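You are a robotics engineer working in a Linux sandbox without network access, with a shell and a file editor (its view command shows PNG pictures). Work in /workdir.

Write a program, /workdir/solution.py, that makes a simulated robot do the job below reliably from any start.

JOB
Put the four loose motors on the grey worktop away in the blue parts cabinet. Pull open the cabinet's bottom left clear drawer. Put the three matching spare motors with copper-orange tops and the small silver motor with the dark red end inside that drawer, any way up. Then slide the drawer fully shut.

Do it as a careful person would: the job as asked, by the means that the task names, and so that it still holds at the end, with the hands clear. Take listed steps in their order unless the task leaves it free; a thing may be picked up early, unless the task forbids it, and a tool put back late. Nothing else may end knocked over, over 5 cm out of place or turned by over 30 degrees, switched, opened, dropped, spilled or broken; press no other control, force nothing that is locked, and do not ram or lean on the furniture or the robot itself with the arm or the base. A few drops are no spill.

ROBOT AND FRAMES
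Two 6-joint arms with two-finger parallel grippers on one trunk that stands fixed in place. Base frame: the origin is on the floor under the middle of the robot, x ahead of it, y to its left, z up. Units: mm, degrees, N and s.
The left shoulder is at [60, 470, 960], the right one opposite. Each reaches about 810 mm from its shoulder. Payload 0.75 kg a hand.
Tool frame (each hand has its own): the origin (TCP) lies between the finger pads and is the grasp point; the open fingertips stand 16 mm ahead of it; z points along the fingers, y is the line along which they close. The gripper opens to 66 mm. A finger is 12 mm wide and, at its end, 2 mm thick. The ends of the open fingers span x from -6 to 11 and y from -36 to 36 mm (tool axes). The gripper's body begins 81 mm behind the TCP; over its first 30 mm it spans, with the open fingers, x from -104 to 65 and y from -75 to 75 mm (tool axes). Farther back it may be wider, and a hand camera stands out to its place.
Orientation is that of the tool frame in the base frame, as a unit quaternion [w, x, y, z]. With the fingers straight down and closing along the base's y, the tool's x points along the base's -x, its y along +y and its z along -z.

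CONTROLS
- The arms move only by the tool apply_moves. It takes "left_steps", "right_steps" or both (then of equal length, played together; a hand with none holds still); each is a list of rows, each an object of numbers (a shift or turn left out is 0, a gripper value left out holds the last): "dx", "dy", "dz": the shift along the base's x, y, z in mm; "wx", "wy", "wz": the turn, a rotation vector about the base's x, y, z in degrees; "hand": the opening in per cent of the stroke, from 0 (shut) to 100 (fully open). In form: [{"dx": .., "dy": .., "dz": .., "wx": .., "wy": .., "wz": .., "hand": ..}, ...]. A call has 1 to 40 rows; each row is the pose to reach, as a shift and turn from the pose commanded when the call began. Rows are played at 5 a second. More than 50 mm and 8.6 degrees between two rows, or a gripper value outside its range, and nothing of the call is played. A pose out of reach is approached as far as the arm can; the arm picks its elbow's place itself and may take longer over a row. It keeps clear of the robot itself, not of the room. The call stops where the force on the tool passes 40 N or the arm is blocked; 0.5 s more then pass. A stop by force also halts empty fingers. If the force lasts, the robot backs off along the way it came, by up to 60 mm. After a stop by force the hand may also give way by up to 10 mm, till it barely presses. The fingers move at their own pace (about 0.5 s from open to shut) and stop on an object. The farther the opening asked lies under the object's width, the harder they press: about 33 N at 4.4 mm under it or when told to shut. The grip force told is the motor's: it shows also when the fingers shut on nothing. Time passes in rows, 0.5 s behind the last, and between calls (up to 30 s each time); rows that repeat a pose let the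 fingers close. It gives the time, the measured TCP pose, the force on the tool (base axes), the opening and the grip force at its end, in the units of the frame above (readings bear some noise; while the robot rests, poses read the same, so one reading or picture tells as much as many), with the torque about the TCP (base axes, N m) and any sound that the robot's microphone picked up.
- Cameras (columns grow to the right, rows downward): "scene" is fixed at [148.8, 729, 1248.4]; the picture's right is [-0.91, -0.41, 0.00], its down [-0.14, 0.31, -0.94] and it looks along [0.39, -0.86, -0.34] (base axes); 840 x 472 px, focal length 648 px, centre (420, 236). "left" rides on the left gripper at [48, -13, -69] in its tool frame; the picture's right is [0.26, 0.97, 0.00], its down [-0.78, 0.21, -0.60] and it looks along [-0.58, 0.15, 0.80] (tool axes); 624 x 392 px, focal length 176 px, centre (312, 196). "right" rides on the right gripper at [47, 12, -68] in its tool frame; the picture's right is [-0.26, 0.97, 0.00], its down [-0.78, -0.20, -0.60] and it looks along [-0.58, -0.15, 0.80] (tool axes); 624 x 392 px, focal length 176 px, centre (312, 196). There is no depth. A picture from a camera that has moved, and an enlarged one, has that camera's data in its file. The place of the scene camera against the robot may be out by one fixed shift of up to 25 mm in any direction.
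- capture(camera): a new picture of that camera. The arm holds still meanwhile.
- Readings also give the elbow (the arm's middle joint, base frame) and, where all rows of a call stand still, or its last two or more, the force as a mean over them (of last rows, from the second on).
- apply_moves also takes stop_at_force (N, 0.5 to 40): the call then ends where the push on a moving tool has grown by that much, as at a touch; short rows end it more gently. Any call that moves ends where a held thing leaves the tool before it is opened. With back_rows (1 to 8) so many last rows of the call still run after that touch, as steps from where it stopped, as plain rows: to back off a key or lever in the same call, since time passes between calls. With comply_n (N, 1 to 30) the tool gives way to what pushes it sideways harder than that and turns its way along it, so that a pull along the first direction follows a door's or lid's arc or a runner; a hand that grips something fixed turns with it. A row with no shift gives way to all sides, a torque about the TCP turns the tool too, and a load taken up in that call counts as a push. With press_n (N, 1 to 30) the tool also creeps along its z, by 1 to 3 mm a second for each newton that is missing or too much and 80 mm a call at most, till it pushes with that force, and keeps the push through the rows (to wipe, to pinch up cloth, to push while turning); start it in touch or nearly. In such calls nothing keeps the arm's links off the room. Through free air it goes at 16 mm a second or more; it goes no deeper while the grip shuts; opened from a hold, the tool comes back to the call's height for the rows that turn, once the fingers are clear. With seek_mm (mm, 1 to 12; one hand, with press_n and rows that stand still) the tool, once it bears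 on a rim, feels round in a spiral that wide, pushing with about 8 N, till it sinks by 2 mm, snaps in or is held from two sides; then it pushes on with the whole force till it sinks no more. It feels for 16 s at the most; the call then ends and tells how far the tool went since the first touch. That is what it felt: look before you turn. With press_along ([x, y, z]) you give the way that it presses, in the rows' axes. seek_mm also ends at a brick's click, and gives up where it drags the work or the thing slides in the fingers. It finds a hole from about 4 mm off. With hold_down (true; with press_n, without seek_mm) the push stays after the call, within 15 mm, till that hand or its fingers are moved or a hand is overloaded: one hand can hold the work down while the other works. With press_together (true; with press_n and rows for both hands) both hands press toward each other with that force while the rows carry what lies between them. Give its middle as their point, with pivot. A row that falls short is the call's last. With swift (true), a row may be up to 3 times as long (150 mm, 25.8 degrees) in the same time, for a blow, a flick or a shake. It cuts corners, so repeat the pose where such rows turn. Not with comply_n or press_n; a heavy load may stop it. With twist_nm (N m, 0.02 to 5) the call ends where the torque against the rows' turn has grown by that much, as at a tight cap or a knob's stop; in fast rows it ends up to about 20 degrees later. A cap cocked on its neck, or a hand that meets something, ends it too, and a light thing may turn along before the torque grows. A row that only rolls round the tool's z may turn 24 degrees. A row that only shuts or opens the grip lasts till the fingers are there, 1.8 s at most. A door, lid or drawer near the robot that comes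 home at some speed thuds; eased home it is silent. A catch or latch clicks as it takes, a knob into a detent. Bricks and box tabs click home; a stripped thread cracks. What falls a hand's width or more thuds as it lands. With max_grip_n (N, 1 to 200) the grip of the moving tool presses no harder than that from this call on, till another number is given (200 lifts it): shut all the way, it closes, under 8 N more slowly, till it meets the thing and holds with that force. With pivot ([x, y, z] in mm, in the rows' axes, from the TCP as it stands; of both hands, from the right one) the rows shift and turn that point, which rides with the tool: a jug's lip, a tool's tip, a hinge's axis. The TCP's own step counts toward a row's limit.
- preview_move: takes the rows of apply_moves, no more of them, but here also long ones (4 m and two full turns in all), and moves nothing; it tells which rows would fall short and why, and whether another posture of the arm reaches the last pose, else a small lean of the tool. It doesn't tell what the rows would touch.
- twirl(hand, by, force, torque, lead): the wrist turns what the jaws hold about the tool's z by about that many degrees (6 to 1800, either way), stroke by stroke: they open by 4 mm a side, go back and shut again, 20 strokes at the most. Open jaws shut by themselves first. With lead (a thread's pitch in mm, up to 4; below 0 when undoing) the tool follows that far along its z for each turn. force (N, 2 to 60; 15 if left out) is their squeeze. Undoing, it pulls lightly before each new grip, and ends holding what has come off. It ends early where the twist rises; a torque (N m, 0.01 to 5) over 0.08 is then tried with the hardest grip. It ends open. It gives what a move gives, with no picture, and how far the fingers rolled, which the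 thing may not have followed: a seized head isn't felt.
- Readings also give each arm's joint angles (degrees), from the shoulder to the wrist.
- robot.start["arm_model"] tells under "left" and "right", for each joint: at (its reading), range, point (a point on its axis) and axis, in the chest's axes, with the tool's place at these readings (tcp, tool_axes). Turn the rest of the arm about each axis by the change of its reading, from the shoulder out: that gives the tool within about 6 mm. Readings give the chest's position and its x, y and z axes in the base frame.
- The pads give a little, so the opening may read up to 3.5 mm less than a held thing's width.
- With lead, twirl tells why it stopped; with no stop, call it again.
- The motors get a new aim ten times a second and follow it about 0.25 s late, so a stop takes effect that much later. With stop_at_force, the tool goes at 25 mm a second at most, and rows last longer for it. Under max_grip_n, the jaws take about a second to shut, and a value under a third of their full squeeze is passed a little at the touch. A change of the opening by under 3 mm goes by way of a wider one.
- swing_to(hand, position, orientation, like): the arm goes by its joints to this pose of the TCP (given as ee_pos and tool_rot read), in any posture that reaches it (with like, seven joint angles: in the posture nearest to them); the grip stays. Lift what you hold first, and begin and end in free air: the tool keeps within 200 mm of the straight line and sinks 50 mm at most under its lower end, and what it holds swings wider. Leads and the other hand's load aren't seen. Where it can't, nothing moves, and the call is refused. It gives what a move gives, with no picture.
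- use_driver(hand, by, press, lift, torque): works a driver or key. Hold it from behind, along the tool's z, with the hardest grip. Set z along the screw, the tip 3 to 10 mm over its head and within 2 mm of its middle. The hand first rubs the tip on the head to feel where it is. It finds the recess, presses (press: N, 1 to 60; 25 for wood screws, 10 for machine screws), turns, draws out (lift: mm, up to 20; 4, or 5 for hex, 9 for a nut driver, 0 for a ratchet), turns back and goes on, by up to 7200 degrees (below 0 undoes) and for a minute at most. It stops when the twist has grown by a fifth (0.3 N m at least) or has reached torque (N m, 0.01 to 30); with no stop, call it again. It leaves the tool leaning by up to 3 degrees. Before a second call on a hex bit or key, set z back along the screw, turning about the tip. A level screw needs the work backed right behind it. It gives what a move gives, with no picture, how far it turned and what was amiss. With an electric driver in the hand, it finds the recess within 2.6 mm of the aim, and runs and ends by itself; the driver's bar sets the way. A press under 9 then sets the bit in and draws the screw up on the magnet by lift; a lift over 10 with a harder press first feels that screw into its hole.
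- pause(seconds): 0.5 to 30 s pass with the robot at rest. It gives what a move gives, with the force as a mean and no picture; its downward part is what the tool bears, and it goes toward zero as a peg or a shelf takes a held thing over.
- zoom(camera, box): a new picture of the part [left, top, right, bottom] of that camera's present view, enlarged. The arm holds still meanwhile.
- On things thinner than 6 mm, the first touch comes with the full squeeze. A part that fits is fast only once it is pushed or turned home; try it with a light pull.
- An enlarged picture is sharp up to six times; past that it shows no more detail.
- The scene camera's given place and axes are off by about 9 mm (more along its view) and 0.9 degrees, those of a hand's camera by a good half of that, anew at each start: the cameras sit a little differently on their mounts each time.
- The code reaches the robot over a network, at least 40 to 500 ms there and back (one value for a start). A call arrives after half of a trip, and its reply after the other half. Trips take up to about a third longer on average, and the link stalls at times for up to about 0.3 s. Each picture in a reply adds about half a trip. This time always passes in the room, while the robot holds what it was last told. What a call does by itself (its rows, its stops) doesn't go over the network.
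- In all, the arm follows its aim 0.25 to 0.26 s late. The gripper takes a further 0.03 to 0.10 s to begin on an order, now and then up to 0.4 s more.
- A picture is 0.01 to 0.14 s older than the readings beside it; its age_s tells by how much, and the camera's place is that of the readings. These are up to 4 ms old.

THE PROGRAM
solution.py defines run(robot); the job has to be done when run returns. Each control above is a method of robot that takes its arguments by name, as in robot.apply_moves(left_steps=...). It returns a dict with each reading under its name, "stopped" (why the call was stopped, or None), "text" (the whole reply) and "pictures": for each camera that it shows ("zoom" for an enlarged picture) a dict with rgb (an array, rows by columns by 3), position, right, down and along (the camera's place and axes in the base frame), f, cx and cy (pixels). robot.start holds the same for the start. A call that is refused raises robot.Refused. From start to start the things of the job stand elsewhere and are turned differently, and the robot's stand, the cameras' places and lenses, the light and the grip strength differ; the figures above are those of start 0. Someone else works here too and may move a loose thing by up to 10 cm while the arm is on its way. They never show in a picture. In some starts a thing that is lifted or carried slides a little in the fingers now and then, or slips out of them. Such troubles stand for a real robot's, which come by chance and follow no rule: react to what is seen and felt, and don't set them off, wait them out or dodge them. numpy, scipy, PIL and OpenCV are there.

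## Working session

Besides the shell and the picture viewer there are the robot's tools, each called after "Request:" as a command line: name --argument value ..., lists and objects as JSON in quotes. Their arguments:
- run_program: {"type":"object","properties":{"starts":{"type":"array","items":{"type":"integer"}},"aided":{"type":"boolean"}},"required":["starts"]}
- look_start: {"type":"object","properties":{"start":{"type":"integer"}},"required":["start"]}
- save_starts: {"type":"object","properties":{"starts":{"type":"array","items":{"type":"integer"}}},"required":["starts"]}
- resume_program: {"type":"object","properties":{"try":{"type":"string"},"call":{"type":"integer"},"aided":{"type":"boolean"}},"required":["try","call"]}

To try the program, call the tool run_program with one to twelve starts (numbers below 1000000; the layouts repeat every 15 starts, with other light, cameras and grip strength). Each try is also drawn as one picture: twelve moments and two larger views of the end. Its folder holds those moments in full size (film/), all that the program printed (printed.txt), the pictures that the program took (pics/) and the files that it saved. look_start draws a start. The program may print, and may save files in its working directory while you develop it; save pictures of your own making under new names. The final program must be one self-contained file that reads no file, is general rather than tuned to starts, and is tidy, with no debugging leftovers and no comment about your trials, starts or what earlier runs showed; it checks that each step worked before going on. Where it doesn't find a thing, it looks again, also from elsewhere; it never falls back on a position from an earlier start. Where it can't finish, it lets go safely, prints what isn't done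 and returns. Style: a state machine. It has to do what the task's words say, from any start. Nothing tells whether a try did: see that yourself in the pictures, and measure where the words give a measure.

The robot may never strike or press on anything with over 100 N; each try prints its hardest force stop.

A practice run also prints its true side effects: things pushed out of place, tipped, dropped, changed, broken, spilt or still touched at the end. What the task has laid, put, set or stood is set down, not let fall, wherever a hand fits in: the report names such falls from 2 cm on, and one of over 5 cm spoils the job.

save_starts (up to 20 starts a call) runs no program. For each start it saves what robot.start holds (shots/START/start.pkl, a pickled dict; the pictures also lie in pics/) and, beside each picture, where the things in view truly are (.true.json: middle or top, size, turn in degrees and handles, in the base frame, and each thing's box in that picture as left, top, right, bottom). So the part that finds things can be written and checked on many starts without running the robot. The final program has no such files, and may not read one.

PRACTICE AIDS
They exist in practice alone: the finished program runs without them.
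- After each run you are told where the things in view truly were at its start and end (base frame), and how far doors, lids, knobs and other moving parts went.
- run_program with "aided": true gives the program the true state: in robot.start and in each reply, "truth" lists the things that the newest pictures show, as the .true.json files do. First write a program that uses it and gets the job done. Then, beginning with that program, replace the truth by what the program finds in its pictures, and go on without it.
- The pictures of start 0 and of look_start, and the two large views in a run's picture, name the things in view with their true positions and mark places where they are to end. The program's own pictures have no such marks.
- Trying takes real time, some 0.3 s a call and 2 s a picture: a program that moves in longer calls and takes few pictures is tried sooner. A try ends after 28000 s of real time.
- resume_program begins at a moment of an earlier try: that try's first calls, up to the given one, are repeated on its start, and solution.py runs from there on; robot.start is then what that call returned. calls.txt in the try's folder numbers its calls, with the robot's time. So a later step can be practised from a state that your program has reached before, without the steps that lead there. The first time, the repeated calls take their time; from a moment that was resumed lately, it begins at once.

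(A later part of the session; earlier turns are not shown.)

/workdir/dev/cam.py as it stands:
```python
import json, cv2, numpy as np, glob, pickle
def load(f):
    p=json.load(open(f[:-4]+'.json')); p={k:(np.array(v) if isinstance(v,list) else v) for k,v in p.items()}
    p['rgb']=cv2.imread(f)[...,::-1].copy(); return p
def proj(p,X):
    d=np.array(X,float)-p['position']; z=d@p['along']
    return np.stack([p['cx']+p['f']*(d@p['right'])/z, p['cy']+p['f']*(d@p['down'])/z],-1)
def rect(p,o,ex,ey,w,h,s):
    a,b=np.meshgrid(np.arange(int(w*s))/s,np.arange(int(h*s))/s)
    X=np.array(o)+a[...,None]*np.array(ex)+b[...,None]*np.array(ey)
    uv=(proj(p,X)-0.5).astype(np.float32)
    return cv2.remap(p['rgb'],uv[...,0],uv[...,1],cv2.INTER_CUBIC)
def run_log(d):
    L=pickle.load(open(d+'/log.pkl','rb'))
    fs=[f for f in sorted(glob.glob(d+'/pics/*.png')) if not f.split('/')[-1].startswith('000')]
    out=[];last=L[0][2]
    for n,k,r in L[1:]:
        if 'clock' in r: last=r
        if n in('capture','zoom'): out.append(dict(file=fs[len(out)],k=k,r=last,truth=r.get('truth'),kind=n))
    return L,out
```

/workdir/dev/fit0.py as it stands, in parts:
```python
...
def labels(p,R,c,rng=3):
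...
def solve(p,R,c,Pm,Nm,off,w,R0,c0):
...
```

```bash
mkdir -p /workdir/src; cd /workdir/src; cat > a_head.py <<'E'
"""Put the four loose motors away in the bottom left drawer of the parts cabinet.

The left hand does the work. It first calibrates its arm and camera on the
labels of the cabinet; from then on everything is in the cabinet frame: the
origin lies on the worktop under the middle of the drawer's front, x points
into the cabinet, y to the left and z up (mm, degrees).
"""
import cv2
import numpy as np
from scipy.optimize import least_squares
from scipy.spatial.transform import Rotation

# The cabinet and its drawers.
PITCH_Y, PITCH_Z = 97.0, 97.33
CABINET_Y, CABINET_TOP, CABINET_DEPTH = (-345.5, 54.5), 300.0, 150.0
LABEL_HALF, LABEL_Z = (25.0, 6.5), 77.0
FRAME_DEPTH = 4.5
TAB_HALF, TAB_LENGTH, TAB_Z = 27.5, 16.0, 57.0
TRAVEL = 125.0
WORKTOP_HEIGHT = 780.0

STROKE = 66.0


class Trouble(Exception):
    """A step did not work out; the message says which."""


# ---------------------------------------------------------------- geometry

def turn(rotvec):
    return Rotation.from_rotvec(rotvec, degrees=True).as_matrix()


def rotvec(matrix):
    return Rotation.from_matrix(matrix).as_rotvec(degrees=True)


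def pose(position, axes=np.eye(3)):
    out = np.eye(4)
    out[:3, :3], out[:3, 3] = axes, position
    return out


def moved(frame, shift):
    return pose(frame[:3, 3] + shift, frame[:3, :3])


def apply(frame, points):
    return np.asarray(points, float) @ frame[:3, :3].T + frame[:3, 3]


def aim(heading, tilt, roll=0.0):
    """Tool axes with the fingers leaning by tilt from straight down toward heading."""
    return turn([0, 0, heading]) @ turn([0, 180 - tilt, 0]) @ turn([0, 0, roll])


def unit(vector):
    vector = np.asarray(vector, float)
    return vector / np.linalg.norm(vector, axis=-1, keepdims=True)


E
cat > b_arm.py <<'E'
# ---------------------------------------------------------------- kinematics

class Chain:
    """Forward and inverse kinematics of one arm, in the base frame."""

    JOINTS = [0, 1, 3, 4, 5, 6]
    LINK_MASSES = (0.8, 0.75, 0.9)

    def __init__(self, start, side):
        model = start["arm_model"][side]
        chest = pose(start["chest position"], np.array(start["chest axes"]).T)
        self.zero = np.array(model["at"])[self.JOINTS]
        self.limits = np.array(model["range"])[self.JOINTS]
        self.points = apply(chest, np.array(model["point"])[self.JOINTS])
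        self.axes = unit(np.array(model["axis"])[self.JOINTS] @ chest[:3, :3].T)
        self.tool = chest @ pose(model["tcp"], turn(rotvec(np.array(model["tool_axes"]).T)))

    def unfold(self, q):
        """The tool's pose, and each joint's axis and a point on it."""
        steps = turn(self.axes * (q - self.zero)[:, None])
        frame, axes, points = np.eye(4), [], []
        for step, axis, point in zip(steps, self.axes, self.points):
            axes.append(frame[:3, :3] @ axis)
            points.append(apply(frame, point))
            frame = frame @ pose(point - step @ point, step)
        return frame @ self.tool, np.array(axes), np.array(points)

    def forward(self, q):
        return self.unfold(q)[0]

    def inverse(self, goal, seed):
        """The joint angles next to seed that reach goal, or None."""
        q = np.array(seed, float)
        for _ in range(40):
            tool, axes, points = self.unfold(q)
            miss = np.r_[goal[:3, 3] - tool[:3, 3], 3.5 * rotvec(goal[:3, :3] @ tool[:3, :3].T)]
            if np.abs(miss).max() < 0.03:
                inside = (q > self.limits[:, 0] + 2).all() and (q < self.limits[:, 1] - 2).all()
                return q if inside else None
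            jacobian = np.c_[np.radians(np.cross(axes, tool[:3, 3] - points)), 3.5 * axes].T
            step = np.linalg.solve(jacobian.T @ jacobian + 0.01 * np.eye(6), jacobian.T @ miss)
            q += step * min(1.0, 25 / np.abs(step).max())
        return None

    def gravity(self, q):
        """The torque of the arm's weight on each joint (N m)."""
        tool, axes, points = self.unfold(q)
        centres = (0.35 * points[1] + 0.65 * points[2], 0.4 * points[2] + 0.6 * points[4],
                   apply(tool, [-8, 0, -115]))
        torque = np.zeros(6)
        for centre, mass, joints in zip(centres, self.LINK_MASSES, (2, 3, 6)):
            lever = np.cross(centre - points[:joints], [0, 0, -9.8e-3 * mass])
            torque[:joints] += (lever * axes[:joints]).sum(1)
        return torque


class Calibration:
    """Where the hand truly is in the cabinet frame, fitted to sightings of the labels.

    The unknowns are the joints' offsets and sag, the camera's seat on the hand
    and the cabinet's pose.
    """

    OFFSET, SAG, SEAT_TURN, SEAT_SHIFT, TURN, SHIFT = (
        slice(0, 6), slice(6, 12), slice(12, 15), slice(15, 18), slice(18, 21), slice(21, 24))
    SPREAD = np.array([1.5, 0.7, 0.7, 3, 3, 3, 1e-3, 0.05, 0.08, 0.3, 0.3, 1e-3,
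                       0.35, 0.35, 0.35, 3.5, 3.5, 3.5, 0.15, 0.15, 3, 60, 60, 8])

    def __init__(self, chain):
        self.chain = chain
        self.guess = pose([650, 200, WORKTOP_HEIGHT])
        self.values = np.zeros(len(self.SPREAD))
        self.covariance = np.diag(self.SPREAD ** 2)
        self.sightings = []

    def cabinet(self, values=None):
        """The cabinet frame in the base frame."""
        values = self.values if values is None else values
        return self.guess @ pose(values[self.SHIFT], turn(values[self.TURN]))

    def bend(self, torque, values=None):
        values = self.values if values is None else values
        return values[self.OFFSET] + values[self.SAG] * torque

    def tool(self, q, values=None, torque=None):
        """The true pose of the tool at these joint readings."""
        torque = self.chain.gravity(q) if torque is None else torque
        return np.linalg.inv(self.cabinet(values)) @ self.chain.forward(q + self.bend(torque, values))

    def joints(self, goal, seed):
        """The joint readings that truly bring the tool to goal, or None."""
        q = self.chain.inverse(self.cabinet() @ goal, seed + self.values[self.OFFSET])
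        return None if q is None else q - self.bend(self.chain.gravity(q))

    def camera(self, shot, values=None):
        """The true pose of the camera that took a shot."""
        values = self.values if values is None else values
        seat = pose(values[self.SEAT_SHIFT], turn(values[self.SEAT_TURN]))
        return self.tool(shot.q, values, shot.torque) @ shot.seat @ seat

    def misses(self, shot, labels, rays, values=None):
        """How far the rays pass the labels' middles, on the cabinet's front."""
        camera = self.camera(shot, values)
        rays = rays @ camera[:3, :3].T
        return (camera[:3, 3] - rays * (camera[0, 3] / rays[:, :1]) - labels)[:, 1:]

    def add(self, shot, labels, rays):
        """Fit again with one more sighting; one that contradicts the rest is dropped."""
        sightings = self.sightings + [(shot, labels, rays)]

        def residuals(scaled):
            parts = []
            for sighting in sightings:
                miss = self.misses(*sighting, scaled * self.SPREAD)
                parts += [(miss - miss.mean(0)).ravel() / 0.2, miss.mean(0) / 0.3]
            data = np.concatenate(parts)
            return np.r_[data / (1 + (data / 3) ** 2) ** 0.25, scaled]

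        fit = least_squares(residuals, self.values / self.SPREAD, max_nfev=25, xtol=1e-4, ftol=1e-4)
        values = fit.x * self.SPREAD
        worst = max(np.median(np.abs(self.misses(*sighting, values)).max(1)) for sighting in sightings)
        if worst > 1.5:
            return False
        self.sightings, self.values = sightings, values
        self.covariance = np.linalg.inv(fit.jac.T @ fit.jac) * np.outer(self.SPREAD, self.SPREAD)
        return True

    def samples(self, count):
        """Other values of the unknowns that the sightings allow."""
        return np.random.default_rng(0).multivariate_normal(self.values, self.covariance, count)

    def doubt(self, q):
        """How far the tool may be from where it is thought to be (mm, one sigma)."""
        places = np.array([self.tool(q, values)[:3, 3] for values in self.samples(40)])
        return float(np.linalg.norm(places.std(0)))


E
cat > c_cab.py <<'E'
# ---------------------------------------------------------------- pictures

class Shot:
    """A picture of the hand camera with the joint readings that go with it."""

    def __init__(self, picture, q, chain):
        self.rgb = np.asarray(picture["rgb"], np.float32)
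        self.f, self.centre = picture["f"], np.array([picture["cx"], picture["cy"]])
        self.q, self.torque = q, chain.gravity(q)
        axes = turn(rotvec(np.c_[picture["right"], picture["down"], picture["along"]]))
        self.seat = np.linalg.inv(chain.forward(q)) @ pose(picture["position"], axes)
        self.camera = None

    def pixels(self, points, camera=None):
        camera = self.camera if camera is None else camera
        local = (points - camera[:3, 3]) @ camera[:3, :3]
        return self.centre + self.f * local[..., :2] / np.maximum(local[..., 2:], 1.0)

    def rays(self, pixels):
        """Directions of pixels in the camera's axes."""
        flat = (np.asarray(pixels, float) - self.centre) / self.f
        return np.concatenate([flat, np.ones(flat.shape[:-1] + (1,))], -1)


def sample(image, pixels, outside=np.nan):
    """The image's values at pixels (an array of any shape by two)."""
    flat = (pixels.reshape(-1, 2) - 0.5).astype(np.float32)
    count = len(flat)
    flat = np.resize(flat, (-(-count // 1024), 1024, 2))
    values = cv2.remap(image, flat, None, cv2.INTER_LINEAR, borderValue=(outside,) * 4)
    return values.reshape((-1,) + image.shape[2:])[:count].reshape(pixels.shape[:-1] + image.shape[2:])


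# ---------------------------------------------------------------- seeing the cabinet

LABELS = np.array([[0, -PITCH_Y * column, LABEL_Z + PITCH_Z * row]
                   for row in range(3) for column in range(4)])


def frame_points():
    """Points on the blue bars of the cabinet's front, and to either side of each."""
    bars = [([FRAME_DEPTH, y, z + PITCH_Z * row], [0, 14, 0])
            for y in (49, -48.5, -145.5, -242.5, -340) for row in range(3) for z in (28, 52, 76)]
    bars += [([FRAME_DEPTH, y - PITCH_Y * column, z], [0, 0, 14])
             for z in (4, 101, 198.3, 296) for column in range(4) for y in (-24, 0, 24)]
    middle, across = np.array(bars).transpose(1, 0, 2)
    return np.array([middle, middle + across, middle - across])


def match_frame(shot, guesses):
    """The camera pose near one of the guesses that best lays the blue bars on the picture."""
    smooth = cv2.GaussianBlur(shot.rgb, (0, 0), 0.7)
    blue = np.log((smooth[..., 2] + 12) / (smooth[..., 0] + 12))
    points = frame_points()
    middle = points[0].mean(0)
    per_mm = shot.f / np.linalg.norm(guesses[:, :3, 3].mean(0) - middle)
    random = np.random.default_rng(0)
    cameras = guesses
    for blur, keep, angle, shift in ((4.5, 60, 2.5, 8), (3, 20, 1.5, 4), (2, 8, 0.8, 2),
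                                     (1.5, 4, 0.4, 1), (1.5, 1, 0, 0)):
        image = cv2.GaussianBlur(blue, (0, 0), blur * per_mm)
        scores = []
        for part in np.array_split(cameras, 1 + len(cameras) // 1500):
            local = (points.reshape(1, -1, 3) - part[:, None, :3, 3]) @ part[:, :3, :3]
            pixels = shot.centre + shot.f * local[..., :2] / np.maximum(local[..., 2:], 1.0)
            on, left, right = sample(image, pixels).reshape(len(part), 3, -1).transpose(1, 0, 2)
            scores.append(np.nansum(np.clip(on - np.maximum(left, right), -0.03, 0.2), 1))
        scores = np.concatenate(scores)
        best = cameras[np.argsort(-scores)[:keep]]
        cameras = best[random.integers(len(best), size=2500)]
        swing = turn(random.normal(0, angle, (len(cameras), 3)))
        cameras[:, :3, :3] = swing @ cameras[:, :3, :3]
        cameras[:, :3, 3] = (np.einsum("nij,nj->ni", swing, cameras[:, :3, 3] - middle) + middle
                             + random.normal(0, shift, (len(cameras), 3)) * [1.5, 0.7, 0.7])
        cameras[:len(best)] = best
    return best[0], scores.max()


def find_label(shot, light, camera, middle, reach):
    """The middle of a drawer's label near where it is expected, or None."""
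    middle, step = np.array(middle, float), 0.125
    for axis, span in ((2, reach), (1, reach), (2, 1.5), (1, 1.5)):
        half, breadth = LABEL_HALF[axis - 1], LABEL_HALF[2 - axis] - 2.5
        across = np.arange(-half - span - 1.5, half + span + 1.51, step)
        points = np.zeros((len(across), 21, 3)) + middle
        points[..., axis] += across[:, None]
        points[..., 3 - axis] += np.linspace(-breadth, breadth, 21)
        pixels = shot.pixels(points, camera)
        profile = sample(light, pixels).mean(1)
        if np.isnan(profile).any() or np.linalg.norm(pixels[-1, 10] - pixels[0, 10]) < 0.8 * np.ptp(across):
            return None
        rise = profile[12:] - profile[:-12]
        apart = int(round(2 * half / step))
        edges = np.minimum(rise[:-apart], -rise[apart:])
        peak = int(np.argmax(edges))
        if edges[peak] < 0.07 or not 5 <= peak < len(edges) - 5:
            return None
        places = []
        for sign, index in ((1, peak), (-1, peak + apart)):
            near = np.arange(max(index - 10, 0), min(index + 11, len(rise)))
            weight = np.clip(sign * rise[near] - 0.5 * (sign * rise[near]).max(), 0, None)
            places.append(weight @ across[near + 6] / weight.sum())
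        middle[axis] += np.mean(places)
        if span < reach and abs(places[1] - places[0] - 2 * half) > 0.9 + 0.02 * half:
            return None
    return middle


def find_labels(shot, camera, labels, reach):
    """Those of the labels that the shot shows, and the rays to their middles."""
    light = np.log(shot.rgb[..., :2].mean(2) + 10)
    found = [(label, find_label(shot, light, camera, label, reach)) for label in labels]
    found = np.array([pair for pair in found if pair[1] is not None]).reshape(-1, 2, 3)
    return found[:, 0], shot.rays(shot.pixels(found[:, 1], camera))


E
cat > d_hand.py <<'E'
# ---------------------------------------------------------------- moving a hand

class Hand:
    """One arm: plays paths of joint angles and makes up for the joints' friction."""

    # How far each joint's command has to lead it, going down and going up (degrees).
    LEAD = np.array([[-0.15, 0.25], [-1.2, 0.75], [-1.55, -0.5], [0, 0], [0.1, 0.75], [0, 0]])
    ROW_KEYS = ("dx", "dy", "dz", "wx", "wy", "wz")

    def __init__(self, robot, side):
        self.robot, self.side = robot, side
        self.chain = Chain(robot.start, side)
        self.calibration = Calibration(self.chain)
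        self.lead = self.LEAD.copy()
        self.opening = 100.0
        self.read(robot.start)
        self.command = self.q.copy()

    def read(self, reply):
        side = self.side
        w, x, y, z = reply[side + "_tool_rot"]
        told = pose(reply[side + "_ee_pos"], Rotation.from_quat([x, y, z, w]).as_matrix())
        rounded = np.array(reply[side + "_joint angles"])[Chain.JOINTS]
        fine = self.chain.inverse(told, rounded)
        self.q = rounded if fine is None or np.abs(fine - rounded).max() > 0.5 else fine
        self.width = reply[side + "_width"]
        self.force = np.array(reply[side + "_force"])
        self.stopped = reply["stopped"]
        self.reply = reply

    @property
    def tool(self):
        return self.calibration.tool(self.q)

    def send(self, commands, **options):
        """Play commanded joint angles, a row each; False if the call was stopped."""
        for first in range(0, len(commands), 40):
            part = commands[first:first + 40]
            origin, rows = self.chain.forward(self.command), []
            for q in part:
                goal = self.chain.forward(q)
                step = np.r_[goal[:3, 3] - origin[:3, 3], rotvec(goal[:3, :3] @ origin[:3, :3].T)]
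                rows.append(dict(zip(self.ROW_KEYS, map(float, step)), hand=float(self.opening)))
            self.read(self.robot.apply_moves(**{self.side + "_steps": rows}, **options))
            self.command = self.q.copy() if self.stopped else part[-1].copy()
            if self.stopped:
                return False
        return True

    def follow(self, path, pace=25.0, **options):
        """Go through the joint angles of path at about pace mm a row."""
        path = np.array([self.q] + list(path))
        tools = [self.chain.forward(q) for q in path]
        lengths = [max(np.linalg.norm(b[:3, 3] - a[:3, 3]) / pace,
                       np.linalg.norm(rotvec(b[:3, :3] @ a[:3, :3].T)) / min(6.5, pace / 3),
                       np.abs(change).max() / 12, 1e-6)
                   for a, b, change in zip(tools, tools[1:], np.diff(path, axis=0))]
        along = np.r_[0, np.cumsum(lengths)]
        count = int(np.ceil(along[-1])) + 1
        speeds = np.minimum(np.minimum(np.arange(count), np.arange(count)[::-1]) + 1, 2)
        marks = np.cumsum(speeds) / speeds.sum() * along[-1]
        wanted = np.array([np.interp(marks, along, joint) for joint in path.T]).T
        lead, anchor = self.command - self.q, self.q.copy()
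        way, commands = np.zeros(6), []
        for q in wanted:
            going = np.abs(q - anchor) > 0.06
            way[going], anchor[going] = np.sign(q - anchor)[going], q[going]
            needed = np.where(way == 0, lead, np.where(way > 0, self.lead[:, 1], self.lead[:, 0]))
            lead = lead + np.clip(needed - lead, -1.0, 1.0)
            commands.append(q + lead)
        commands.append(wanted[-1] + needed)
        before = self.q
        done = self.send(commands, **options)
        if done:
            self.learn(way, wanted[-1], before)
        return done

    def learn(self, way, wanted, before):
        """Adjust the leads by what the last move fell short or overshot."""
        for joint in np.flatnonzero(way):
            side = int(way[joint] > 0)
            self.lead[joint, side] += 0.7 * (wanted[joint] - self.q[joint]) * (joint not in (3, 5))
        self.lead = np.clip(self.lead, self.LEAD - 1.3, self.LEAD + 1.3)

    def line(self, goal, start=None, seed=None):
        """Joint angles along the straight line to goal, or None where it is out of reach."""
        start = self.tool if start is None else start
        q = self.q if seed is None else seed
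        shift, swing = goal[:3, 3] - start[:3, 3], rotvec(goal[:3, :3] @ start[:3, :3].T)
        count = int(max(np.linalg.norm(shift) / 15, np.linalg.norm(swing) / 5)) + 1
        path = []
        for part in np.arange(1, count + 1) / count:
            q = self.calibration.joints(pose(start[:3, 3] + part * shift, turn(part * swing) @ start[:3, :3]), q)
            if q is None:
                return None
            path.append(q)
        return path

    def go(self, goal, pace=25.0, within=None, **options):
        """Move straight to goal, and correct until the tool is within so many mm of it."""
        for _ in range(4):
            path = self.line(goal)
            if path is None:
                raise Trouble("a pose is out of the arm's reach")
            if not self.follow(path, pace, **options):
                return False
            if within is None or np.linalg.norm(self.tool[:3, 3] - goal[:3, 3]) <= within:
                break
        return True

    def grip(self, width, **options):
        """Ask for an opening (mm) and wait for the fingers."""
        self.opening = float(np.clip(100 * width / STROKE, 0, 100))
        self.send([self.command] * 3, **options)
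        return self.width

    def look(self, box=None):
        """A picture of the hand's camera, or of a part of its view."""
        if box is None:
            picture = self.robot.capture(camera=self.side)["pictures"][self.side]
        else:
            picture = self.robot.zoom(camera=self.side, box=[int(v) for v in box])["pictures"]["zoom"]
        shot = Shot(picture, self.q, self.chain)
        shot.camera = self.calibration.camera(shot)
        return shot


E
cd ..; cat > dev/tcal.py <<'E'
import sys,time; sys.path.insert(0,'/workdir/dev')
exec(''.join(open('/workdir/src/'+f).read() for f in ('a_head.py','b_arm.py','c_cab.py')))
from cam import load, run_log
np.set_printoptions(precision=2,suppress=True,linewidth=200)
for d in sys.argv[1:]:
    L,S=run_log(d); ch=Chain(L[0][2],'left'); cal=Calibration(ch)
    for k in (0,2,6,7,10,12,4,15):
        G=[s for s in S if s['k']['tag']=='p%d'%k]; q=np.array(G[0]['r']['left_joint angles'])[Chain.JOINTS]
        shots=[Shot(load(s['file']),q,ch) for s in G]; t=time.time()
        if not cal.sightings:
            rng=np.random.default_rng(0); n=25000; c0=cal.camera(shots[0])
            g=np.tile(c0,(n,1,1)); g[:,:3,:3]=turn(rng.normal(0,3,(n,3)))@c0[:3,:3]; g[:,:3,3]+=rng.uniform(-1,1,(n,3))*[110,200,15]
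        else: g=np.array([cal.camera(shots[0],v) for v in cal.samples(300)])
        cam,sc=match_frame(shots[0],g); t1=time.time()-t
        F=[find_labels(s,cam,LABELS,6) for s in shots[::-1]]
        lab=np.vstack([f[0] for f in F]); ry=np.vstack([f[1] for f in F]); i=np.unique(lab,axis=0,return_index=True)[1]
        pre=cal.misses(shots[0],lab[i],ry[i]).mean(0) if len(i) else 0
        ok=len(i) and cal.add(shots[0],lab[i],ry[i])
        qd=cal.joints(pose([-60,0,36],aim(0,20,180)),np.array([30,30,60,-20,50,-130.]))
        print(k,'score %.1f'%sc,len(i),ok,'pre',pre,'dcam',cam[:3,3]-cal.camera(shots[0])[:3,3],'t %.1f %.1f'%(t1,time.time()-t),'doubt %.1f'%cal.doubt(qd),qd)
    print(cal.values)
E
python3 dev/tcal.py runs/004_start{3,13,5}
```

```text
0 score 17.0 6 True pre [38.82 -1.97] dcam [-14.14   8.87 -20.73] t 1.9 2.2 doubt 12.5 [  29.13   46.7    68.31  -13.79   51.56 -145.57]
2 score 14.8 5 True pre [-7.37  0.92] dcam [1.49 9.21 9.95] t 0.6 1.0 doubt 5.0 [  29.83   47.87   65.1   -12.8    53.91 -146.4 ]
6 score 12.3 2 True pre [-0.66 -0.48] dcam [-4.75  9.45 -3.26] t 0.6 1.0 doubt 2.9 [  29.71   47.92   65.12  -12.71   53.72 -146.62]
7 score 14.2 2 True pre [-0.36 -1.38] dcam [-1.79 -0.35  6.27] t 0.7 1.0 doubt 2.6 [  29.62   47.7    65.47  -12.69   53.75 -146.65]
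10 score 12.3 3 True pre [-2.33 -1.47] dcam [ -3.39 -10.81  -1.5 ] t 0.6 1.3 doubt 1.9 [  29.93   47.04   65.8   -12.55   54.08 -146.59]
12 score 8.3 2 True pre [ 4.36 -1.26] dcam [-2.34  3.11 12.69] t 0.6 1.5 doubt 1.5 [  29.58   47.04   66.35  -12.7    53.17 -146.82]
4 score 14.7 4 True pre [-1.11 -0.11] dcam [-0.01 10.21 -3.18] t 0.6 1.3 doubt 1.3 [  29.61   47.08   66.31  -12.74   53.2  -146.69]
15 score 11.5 2 True pre [0.19 0.44] dcam [-5.74 -3.22 -8.79] t 0.7 1.2 doubt 1.3 [  29.61   47.08   66.32  -12.77   53.15 -146.68]
[ 0.01  0.36 -0.41  0.09 -3.5   2.94  0.    0.01  0.05 -0.03 -0.54  0.   -0.21 -0.17 -0.18 -0.23  1.1  -0.86 -0.02  0.18 -0.14  4.14  4.53 -5.87]
0 score 17.8 7 True pre [ 28.47 -27.28] dcam [-13.21  -9.58 -11.42] t 1.4 1.7 doubt 13.1 [  28.71   44.46   70.81   -9.51   48.72 -142.04]
2 score 15.5 8 True pre [-1.59  4.1 ] dcam [6.74 4.66 7.96] t 0.5 1.0 doubt 4.5 [  28.52   44.05   71.51   -9.2    47.6  -142.36]
6 score 12.0 4 True pre [ 0.78 -2.06] dcam [ 0.02 -0.24  6.73] t 0.6 0.9 doubt 2.1 [  28.81   44.15   71.27   -9.04   47.95 -142.25]
7 score 13.1 4 True pre [-0.16 -0.09] dcam [3.51 2.8  1.57] t 0.6 0.9 doubt 1.9 [  28.79   44.05   71.43   -9.01   47.86 -142.3 ]
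10 score 12.9 5 True pre [-2.52 -1.33] dcam [ -4.09 -10.65   7.05] t 0.5 0.9 doubt 1.4 [  28.96   43.68   71.71   -8.91   47.91 -142.25]
12 score 8.9 1 True pre [ 1.24 -0.65] dcam [-2.24 -5.06 -0.64] t 0.4 0.9 doubt 1.2 [  28.89   43.67   71.84   -8.94   47.8  -142.31]
4 score 15.4 8 True pre [-0.21 -0.41] dcam [-0.26 -0.46 -0.46] t 0.4 0.9 doubt 1.0 [  28.84   43.94   71.61   -8.92   47.74 -142.32]
15 score 10.6 3 True pre [ 0.05 -0.03] dcam [ -4.58   2.09 -11.83] t 0.4 0.6 doubt 0.9 [  28.84   43.94   71.62   -8.92   47.73 -142.33]
[ 0.28  0.29 -0.51 -4.15  0.02 -0.37 -0.    0.    0.04  0.08 -0.29  0.    0.32 -0.32 -0.19 -2.56 -0.74 -3.02 -0.19  0.13  0.78 -5.19 16.18 -0.13]
0 score 17.3 8 True pre [50.43 -1.58] dcam [ 5.34  4.66 13.71] t 1.0 1.3 doubt 12.6 [  26.24   39.92   79.4   -13.19   44.12 -148.12]
2 score 15.0 6 True pre [4.84 2.21] dcam [ 3.45  1.59 -0.21] t 0.4 0.7 doubt 4.6 [  26.12   40.28   78.61  -13.63   44.41 -147.73]
6 score 12.4 3 True pre [-0.04  0.93] dcam [-2.91  0.61 -0.41] t 0.5 0.8 doubt 2.1 [  25.82   40.19   78.9   -13.61   44.08 -147.96]
7 score 13.1 2 True pre [ 0.08 -0.17] dcam [ 3.1  -2.27  8.5 ] t 0.3 0.6 doubt 1.8 [  25.83   40.22   78.87  -13.65   44.1  -147.93]
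10 score 11.5 4 True pre [-0.22 -0.08] dcam [2.52 1.7  8.59] t 0.4 0.7 doubt 1.3 [  25.83   40.42   78.74  -13.71   44.05 -147.9 ]
12 score 7.1 2 True pre [-0.15  0.29] dcam [-1.12  6.4   5.8 ] t 0.4 0.7 doubt 1.2 [  25.85   40.4    78.73  -13.72   44.07 -147.87]
4 score 14.9 5 True pre [ 0.13 -0.56] dcam [-4.51 -0.78  0.31] t 0.4 0.8 doubt 1.0 [  25.84   40.45   78.65  -13.69   44.14 -147.88]
15 score 10.8 2 True pre [0.64 0.47] dcam [-5.2  -1.71  3.56] t 0.4 0.8 doubt 1.0 [  25.82   40.4    78.73  -13.76   44.06 -147.86]
[  0.13   0.    -0.21   1.29  -0.51   0.86  -0.     0.01   0.    -0.03  -0.08  -0.    -0.27  -0.05  -0.06   1.15  -1.16   4.62   0.16   0.04  -0.62 -10.2   49.16   0.36]
```

```bash
cd /workdir; python3 - <<'E'
import re
s=open('src/c_cab.py').read()
s=s.replace("""            scores.append(np.nansum(np.clip(on - np.maximum(left, right), -0.03, 0.2), 1))""","""            ridge = np.clip(on - np.maximum(left, right), -0.03, None)
            scores.append(np.nansum(ridge / (1 + ridge), 1))""")
open('src/c_cab.py','w').write(s)
s=open('src/b_arm.py').read()
s=s.replace("""        sightings = self.sightings + [(shot, labels, rays)]
""","""        sightings = [old for old in self.sightings if old[0] is not shot] + [(shot, labels, rays)]
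""")
open('src/b_arm.py','w').write(s)
s=open('dev/tcal.py').read()
s=s.replace("""        qd=cal""","""        n0=len(i)
        F=[find_labels(s,cal.camera(s),LABELS,4) for s in shots[::-1]]
        lab=np.vstack([f[0] for f in F]); ry=np.vstack([f[1] for f in F]); i=np.unique(lab,axis=0,return_index=True)[1]
        ok=len(i) and cal.add(shots[0],lab[i],ry[i])
        qd=cal""").replace("len(i),ok,","n0,len(i),ok,'worst %.2f'%np.abs(cal.misses(*cal.sightings[-1])).max(),").replace(",qd)",")")
s+="""    v=cal.values; seat=shots[0].seat@pose(v[15:18],turn(v[12:15])); X=apply(np.linalg.inv(seat),[7.5,0,16.5]); print('tip px',X[:2]/X[2]*176+[312,196])
"""
open('dev/tcal.py','w').write(s)
E
python3 dev/tcal.py runs/004_start{3,13,5}; echo 'measured (314.5,156.2) (320.6,164.5) (313.4,162.3)'
```

```text
0 score 24.1 8 8 True worst 0.30 pre [37.96 -5.05] dcam [-7.42 -0.75 -6.67] t 1.5 1.9 doubt 12.3
2 score 22.3 7 7 True worst 0.13 pre [-7.06  0.25] dcam [-4.01 -1.27 -0.73] t 0.5 0.9 doubt 4.5
6 score 19.3 3 3 True worst 0.16 pre [-0.27 -0.47] dcam [-1.37  4.32  1.45] t 0.5 0.9 doubt 2.2
7 score 23.2 2 3 True worst 0.28 pre [-0.57 -0.82] dcam [-2.74 -3.14  6.05] t 0.6 1.5 doubt 2.0
10 score 20.1 5 5 True worst 0.11 pre [ 0.32 -0.63] dcam [-3.91 -5.05  2.02] t 0.9 2.0 doubt 1.4
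12 score 13.8 3 3 True worst 0.20 pre [ 0.41 -0.12] dcam [-1.17 -0.33  1.04] t 0.8 1.9 doubt 1.2
4 score 23.6 5 5 True worst 0.34 pre [-0.16  0.6 ] dcam [-2.14  2.59  2.26] t 0.9 1.6 doubt 1.1
15 score 18.8 6 6 True worst 0.36 pre [0.09 0.14] dcam [-3.04 -1.64  0.5 ] t 0.6 1.5 doubt 0.9
[ 0.01  0.16 -0.45 -0.04 -3.43  2.79 -0.    0.02  0.04 -0.03 -0.31  0.   -0.02 -0.26 -0.25  1.09  1.83 -1.75  0.    0.07 -0.16  4.19  5.31 -3.1 ]
tip px [315.   161.94]
0 score 26.3 8 8 True worst 0.06 pre [ 29.05 -28.06] dcam [-4.04 -2.19 -1.69] t 1.6 2.0 doubt 12.7
2 score 22.3 8 8 True worst 0.11 pre [-1.55  4.11] dcam [1.74 1.34 2.5 ] t 0.5 1.0 doubt 4.0
6 score 19.0 4 4 True worst 0.19 pre [ 0.81 -2.07] dcam [-2.34  1.1  -0.74] t 0.5 1.0 doubt 2.0
7 score 21.0 4 4 True worst 0.08 pre [-0.15 -0.09] dcam [-4.82 -6.43  1.7 ] t 0.5 1.1 doubt 1.8
10 score 20.7 5 5 True worst 0.52 pre [-1.   -1.31] dcam [ 0.29 -1.89  0.94] t 0.6 1.1 doubt 1.3
12 score 14.8 3 3 True worst 0.18 pre [-0.06 -0.14] dcam [ 0.52 -1.16  2.23] t 0.6 1.2 doubt 1.1
4 score 26.4 8 8 True worst 0.39 pre [-0.45  0.2 ] dcam [-2.72  1.82  0.84] t 0.6 1.4 doubt 0.9
15 score 16.7 5 5 True worst 0.27 pre [ 0.25 -0.06] dcam [-2.88 -2.51 -0.66] t 0.6 1.6 doubt 0.8
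[ 0.31 -0.12 -0.04 -4.21 -0.13 -0.22  0.    0.02  0.04 -0.05 -0.08  0.    0.34 -0.33 -0.21 -2.24 -0.03 -2.7  -0.14  0.14  0.85 -6.18 17.68 -0.08]
tip px [320.66 167.24]
0 score 25.0 8 8 True worst 0.14 pre [50.44 -1.58] dcam [-0.02 -1.57  2.77] t 1.6 2.1 doubt 12.6
2 score 22.4 6 7 True worst 0.19 pre [4.86 2.2 ] dcam [-2.1  -1.48  0.56] t 0.6 1.0 doubt 4.8
6 score 20.3 3 4 True worst 0.06 pre [-0.18  0.89] dcam [-3.13  1.31 -1.73] t 0.6 1.1 doubt 2.1
7 score 21.3 2 2 True worst 0.08 pre [ 0.05 -0.14] dcam [-5.02 -4.87  3.15] t 0.6 1.0 doubt 1.8
10 score 20.0 3 3 True worst 0.12 pre [ 0.09 -0.08] dcam [-0.62 -2.63  1.75] t 0.5 1.0 doubt 1.4
12 score 12.6 2 2 True worst 0.06 pre [-0.02  0.16] dcam [ 1.15 -1.36  2.85] t 0.6 1.1 doubt 1.2
4 score 25.2 4 5 True worst 0.32 pre [ 0.04 -0.55] dcam [-2.06  0.03  1.12] t 0.6 1.3 doubt 1.0
15 score 17.7 4 4 True worst 0.41 pre [-0.    0.16] dcam [-1.36 -3.7   2.47] t 0.7 1.4 doubt 1.0
[ 0.12  0.03 -0.43  1.26 -0.49  0.81  0.   -0.    0.01 -0.01 -0.02 -0.   -0.27 -0.06 -0.07  1.31 -1.18  4.39  0.05 -0.08 -0.64 -9.3  48.37  2.43]
tip px [312.31 166.  ]
measured (314.5,156.2) (320.6,164.5) (313.4,162.3)
```

```bash
cd /workdir && ls -la . src dev runs && wc -l src/* dev/*.py
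```

```text
.:
total 40
drwxr-xr-x  8 agent agent 4096 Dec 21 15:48 .
drwxr-xr-x 22 root  root  4096 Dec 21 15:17 ..
drwxr-xr-x  2 agent agent 4096 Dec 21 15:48 dev
drwxr-xr-x  2 agent agent 4096 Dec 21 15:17 pics
drwxr-xr-x 10 agent agent 4096 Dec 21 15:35 runs
drwxr-xr-x 17 agent agent 4096 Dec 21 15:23 shots
-rw-r--r--  1 agent agent 3341 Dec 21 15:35 solution.py
drwxr-xr-x  2 agent agent 4096 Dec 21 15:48 src
drwxr-xr-x  3 agent agent 4096 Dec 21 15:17 start0

dev:
total 11824
drwxr-xr-x 2 agent agent    4096 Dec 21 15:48 .
drwxr-xr-x 8 agent agent    4096 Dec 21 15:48 ..
-rw-r--r-- 1 agent agent   29848 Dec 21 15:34 allr.npy
-rw-r--r-- 1 agent agent    1011 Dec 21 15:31 cam.py
-rw-r--r-- 1 agent agent    5816 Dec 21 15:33 fit0.py
-rw-r--r-- 1 agent agent    2745 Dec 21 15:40 fit1.py
-rw-r--r-- 1 agent agent     651 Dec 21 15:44 fr.py
-rw-r--r-- 1 agent agent    2642 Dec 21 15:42 kin1.py
-rw-r--r-- 1 agent agent     645 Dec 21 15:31 lg.py
-rw-r--r-- 1 agent agent 1839441 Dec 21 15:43 m.png
-rw-r--r-- 1 agent agent 1562745 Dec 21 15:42 m2.png
-rw-r--r-- 1 agent agent     831 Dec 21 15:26 mont.py
-rw-r--r-- 1 agent agent     659 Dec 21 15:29 p1.py
-rw-r--r-- 1 agent agent    1389 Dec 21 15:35 p2.py
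-rw-r--r-- 1 agent agent  207780 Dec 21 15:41 poses.pkl
-rw-r--r-- 1 agent agent  232651 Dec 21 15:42 poses2.pkl
-rw-r--r-- 1 agent agent    1952 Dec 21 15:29 probe_lib.py
-rw-r--r-- 1 agent agent 2124337 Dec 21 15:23 scene_0.png
-rw-r--r-- 1 agent agent 1577727 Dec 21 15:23 scene_12.png
-rw-r--r-- 1 agent agent 2180872 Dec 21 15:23 scene_4.png
-rw-r--r-- 1 agent agent 2256427 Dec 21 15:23 scene_8.png
-rw-r--r-- 1 agent agent    1029 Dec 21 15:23 show_starts.py
-rw-r--r-- 1 agent agent     475 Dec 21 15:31 t1.py
-rw-r--r-- 1 agent agent     747 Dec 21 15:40 t2.py
-rw-r--r-- 1 agent agent     418 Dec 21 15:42 t3.py
-rw-r--r-- 1 agent agent    1176 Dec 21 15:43 t4.py
-rw-r--r-- 1 agent agent    1954 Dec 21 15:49 tcal.py

runs:
total 40
drwxr-xr-x 10 agent agent 4096 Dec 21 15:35 .
drwxr-xr-x  8 agent agent 4096 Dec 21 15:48 ..
drwxr-xr-x  4 agent agent 4096 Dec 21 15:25 002_start10
drwxr-xr-x  4 agent agent 4096 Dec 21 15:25 002_start7
drwxr-xr-x  4 agent agent 4096 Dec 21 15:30 003_start10
drwxr-xr-x  4 agent agent 4096 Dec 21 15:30 003_start3
drwxr-xr-x  4 agent agent 4096 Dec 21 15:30 003_start6
drwxr-xr-x  4 agent agent 4096 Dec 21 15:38 004_start13
drwxr-xr-x  4 agent agent 4096 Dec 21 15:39 004_start3
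drwxr-xr-x  4 agent agent 4096 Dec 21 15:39 004_start5

src:
total 36
drwxr-xr-x 2 agent agent 4096 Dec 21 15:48 .
drwxr-xr-x 8 agent agent 4096 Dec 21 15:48 ..
-rw-r--r-- 1 agent agent 1741 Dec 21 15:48 a_head.py
-rw-r--r-- 1 agent agent 6467 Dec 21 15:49 b_arm.py
-rw-r--r-- 1 agent agent 5961 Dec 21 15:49 c_cab.py
-rw-r--r-- 1 agent agent 5966 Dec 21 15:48 d_hand.py
   62 src/a_head.py
  137 src/b_arm.py
  117 src/c_cab.py
  127 src/d_hand.py
   20 dev/cam.py
  108 dev/fit0.py
   49 dev/fit1.py
   14 dev/fr.py
   42 dev/kin1.py
    9 dev/lg.py
   14 dev/mont.py
   13 dev/p1.py
   24 dev/p2.py
   37 dev/probe_lib.py
   15 dev/show_starts.py
    7 dev/t1.py
   16 dev/t2.py
    9 dev/t3.py
   15 dev/t4.py
   26 dev/tcal.py
  861 total
```

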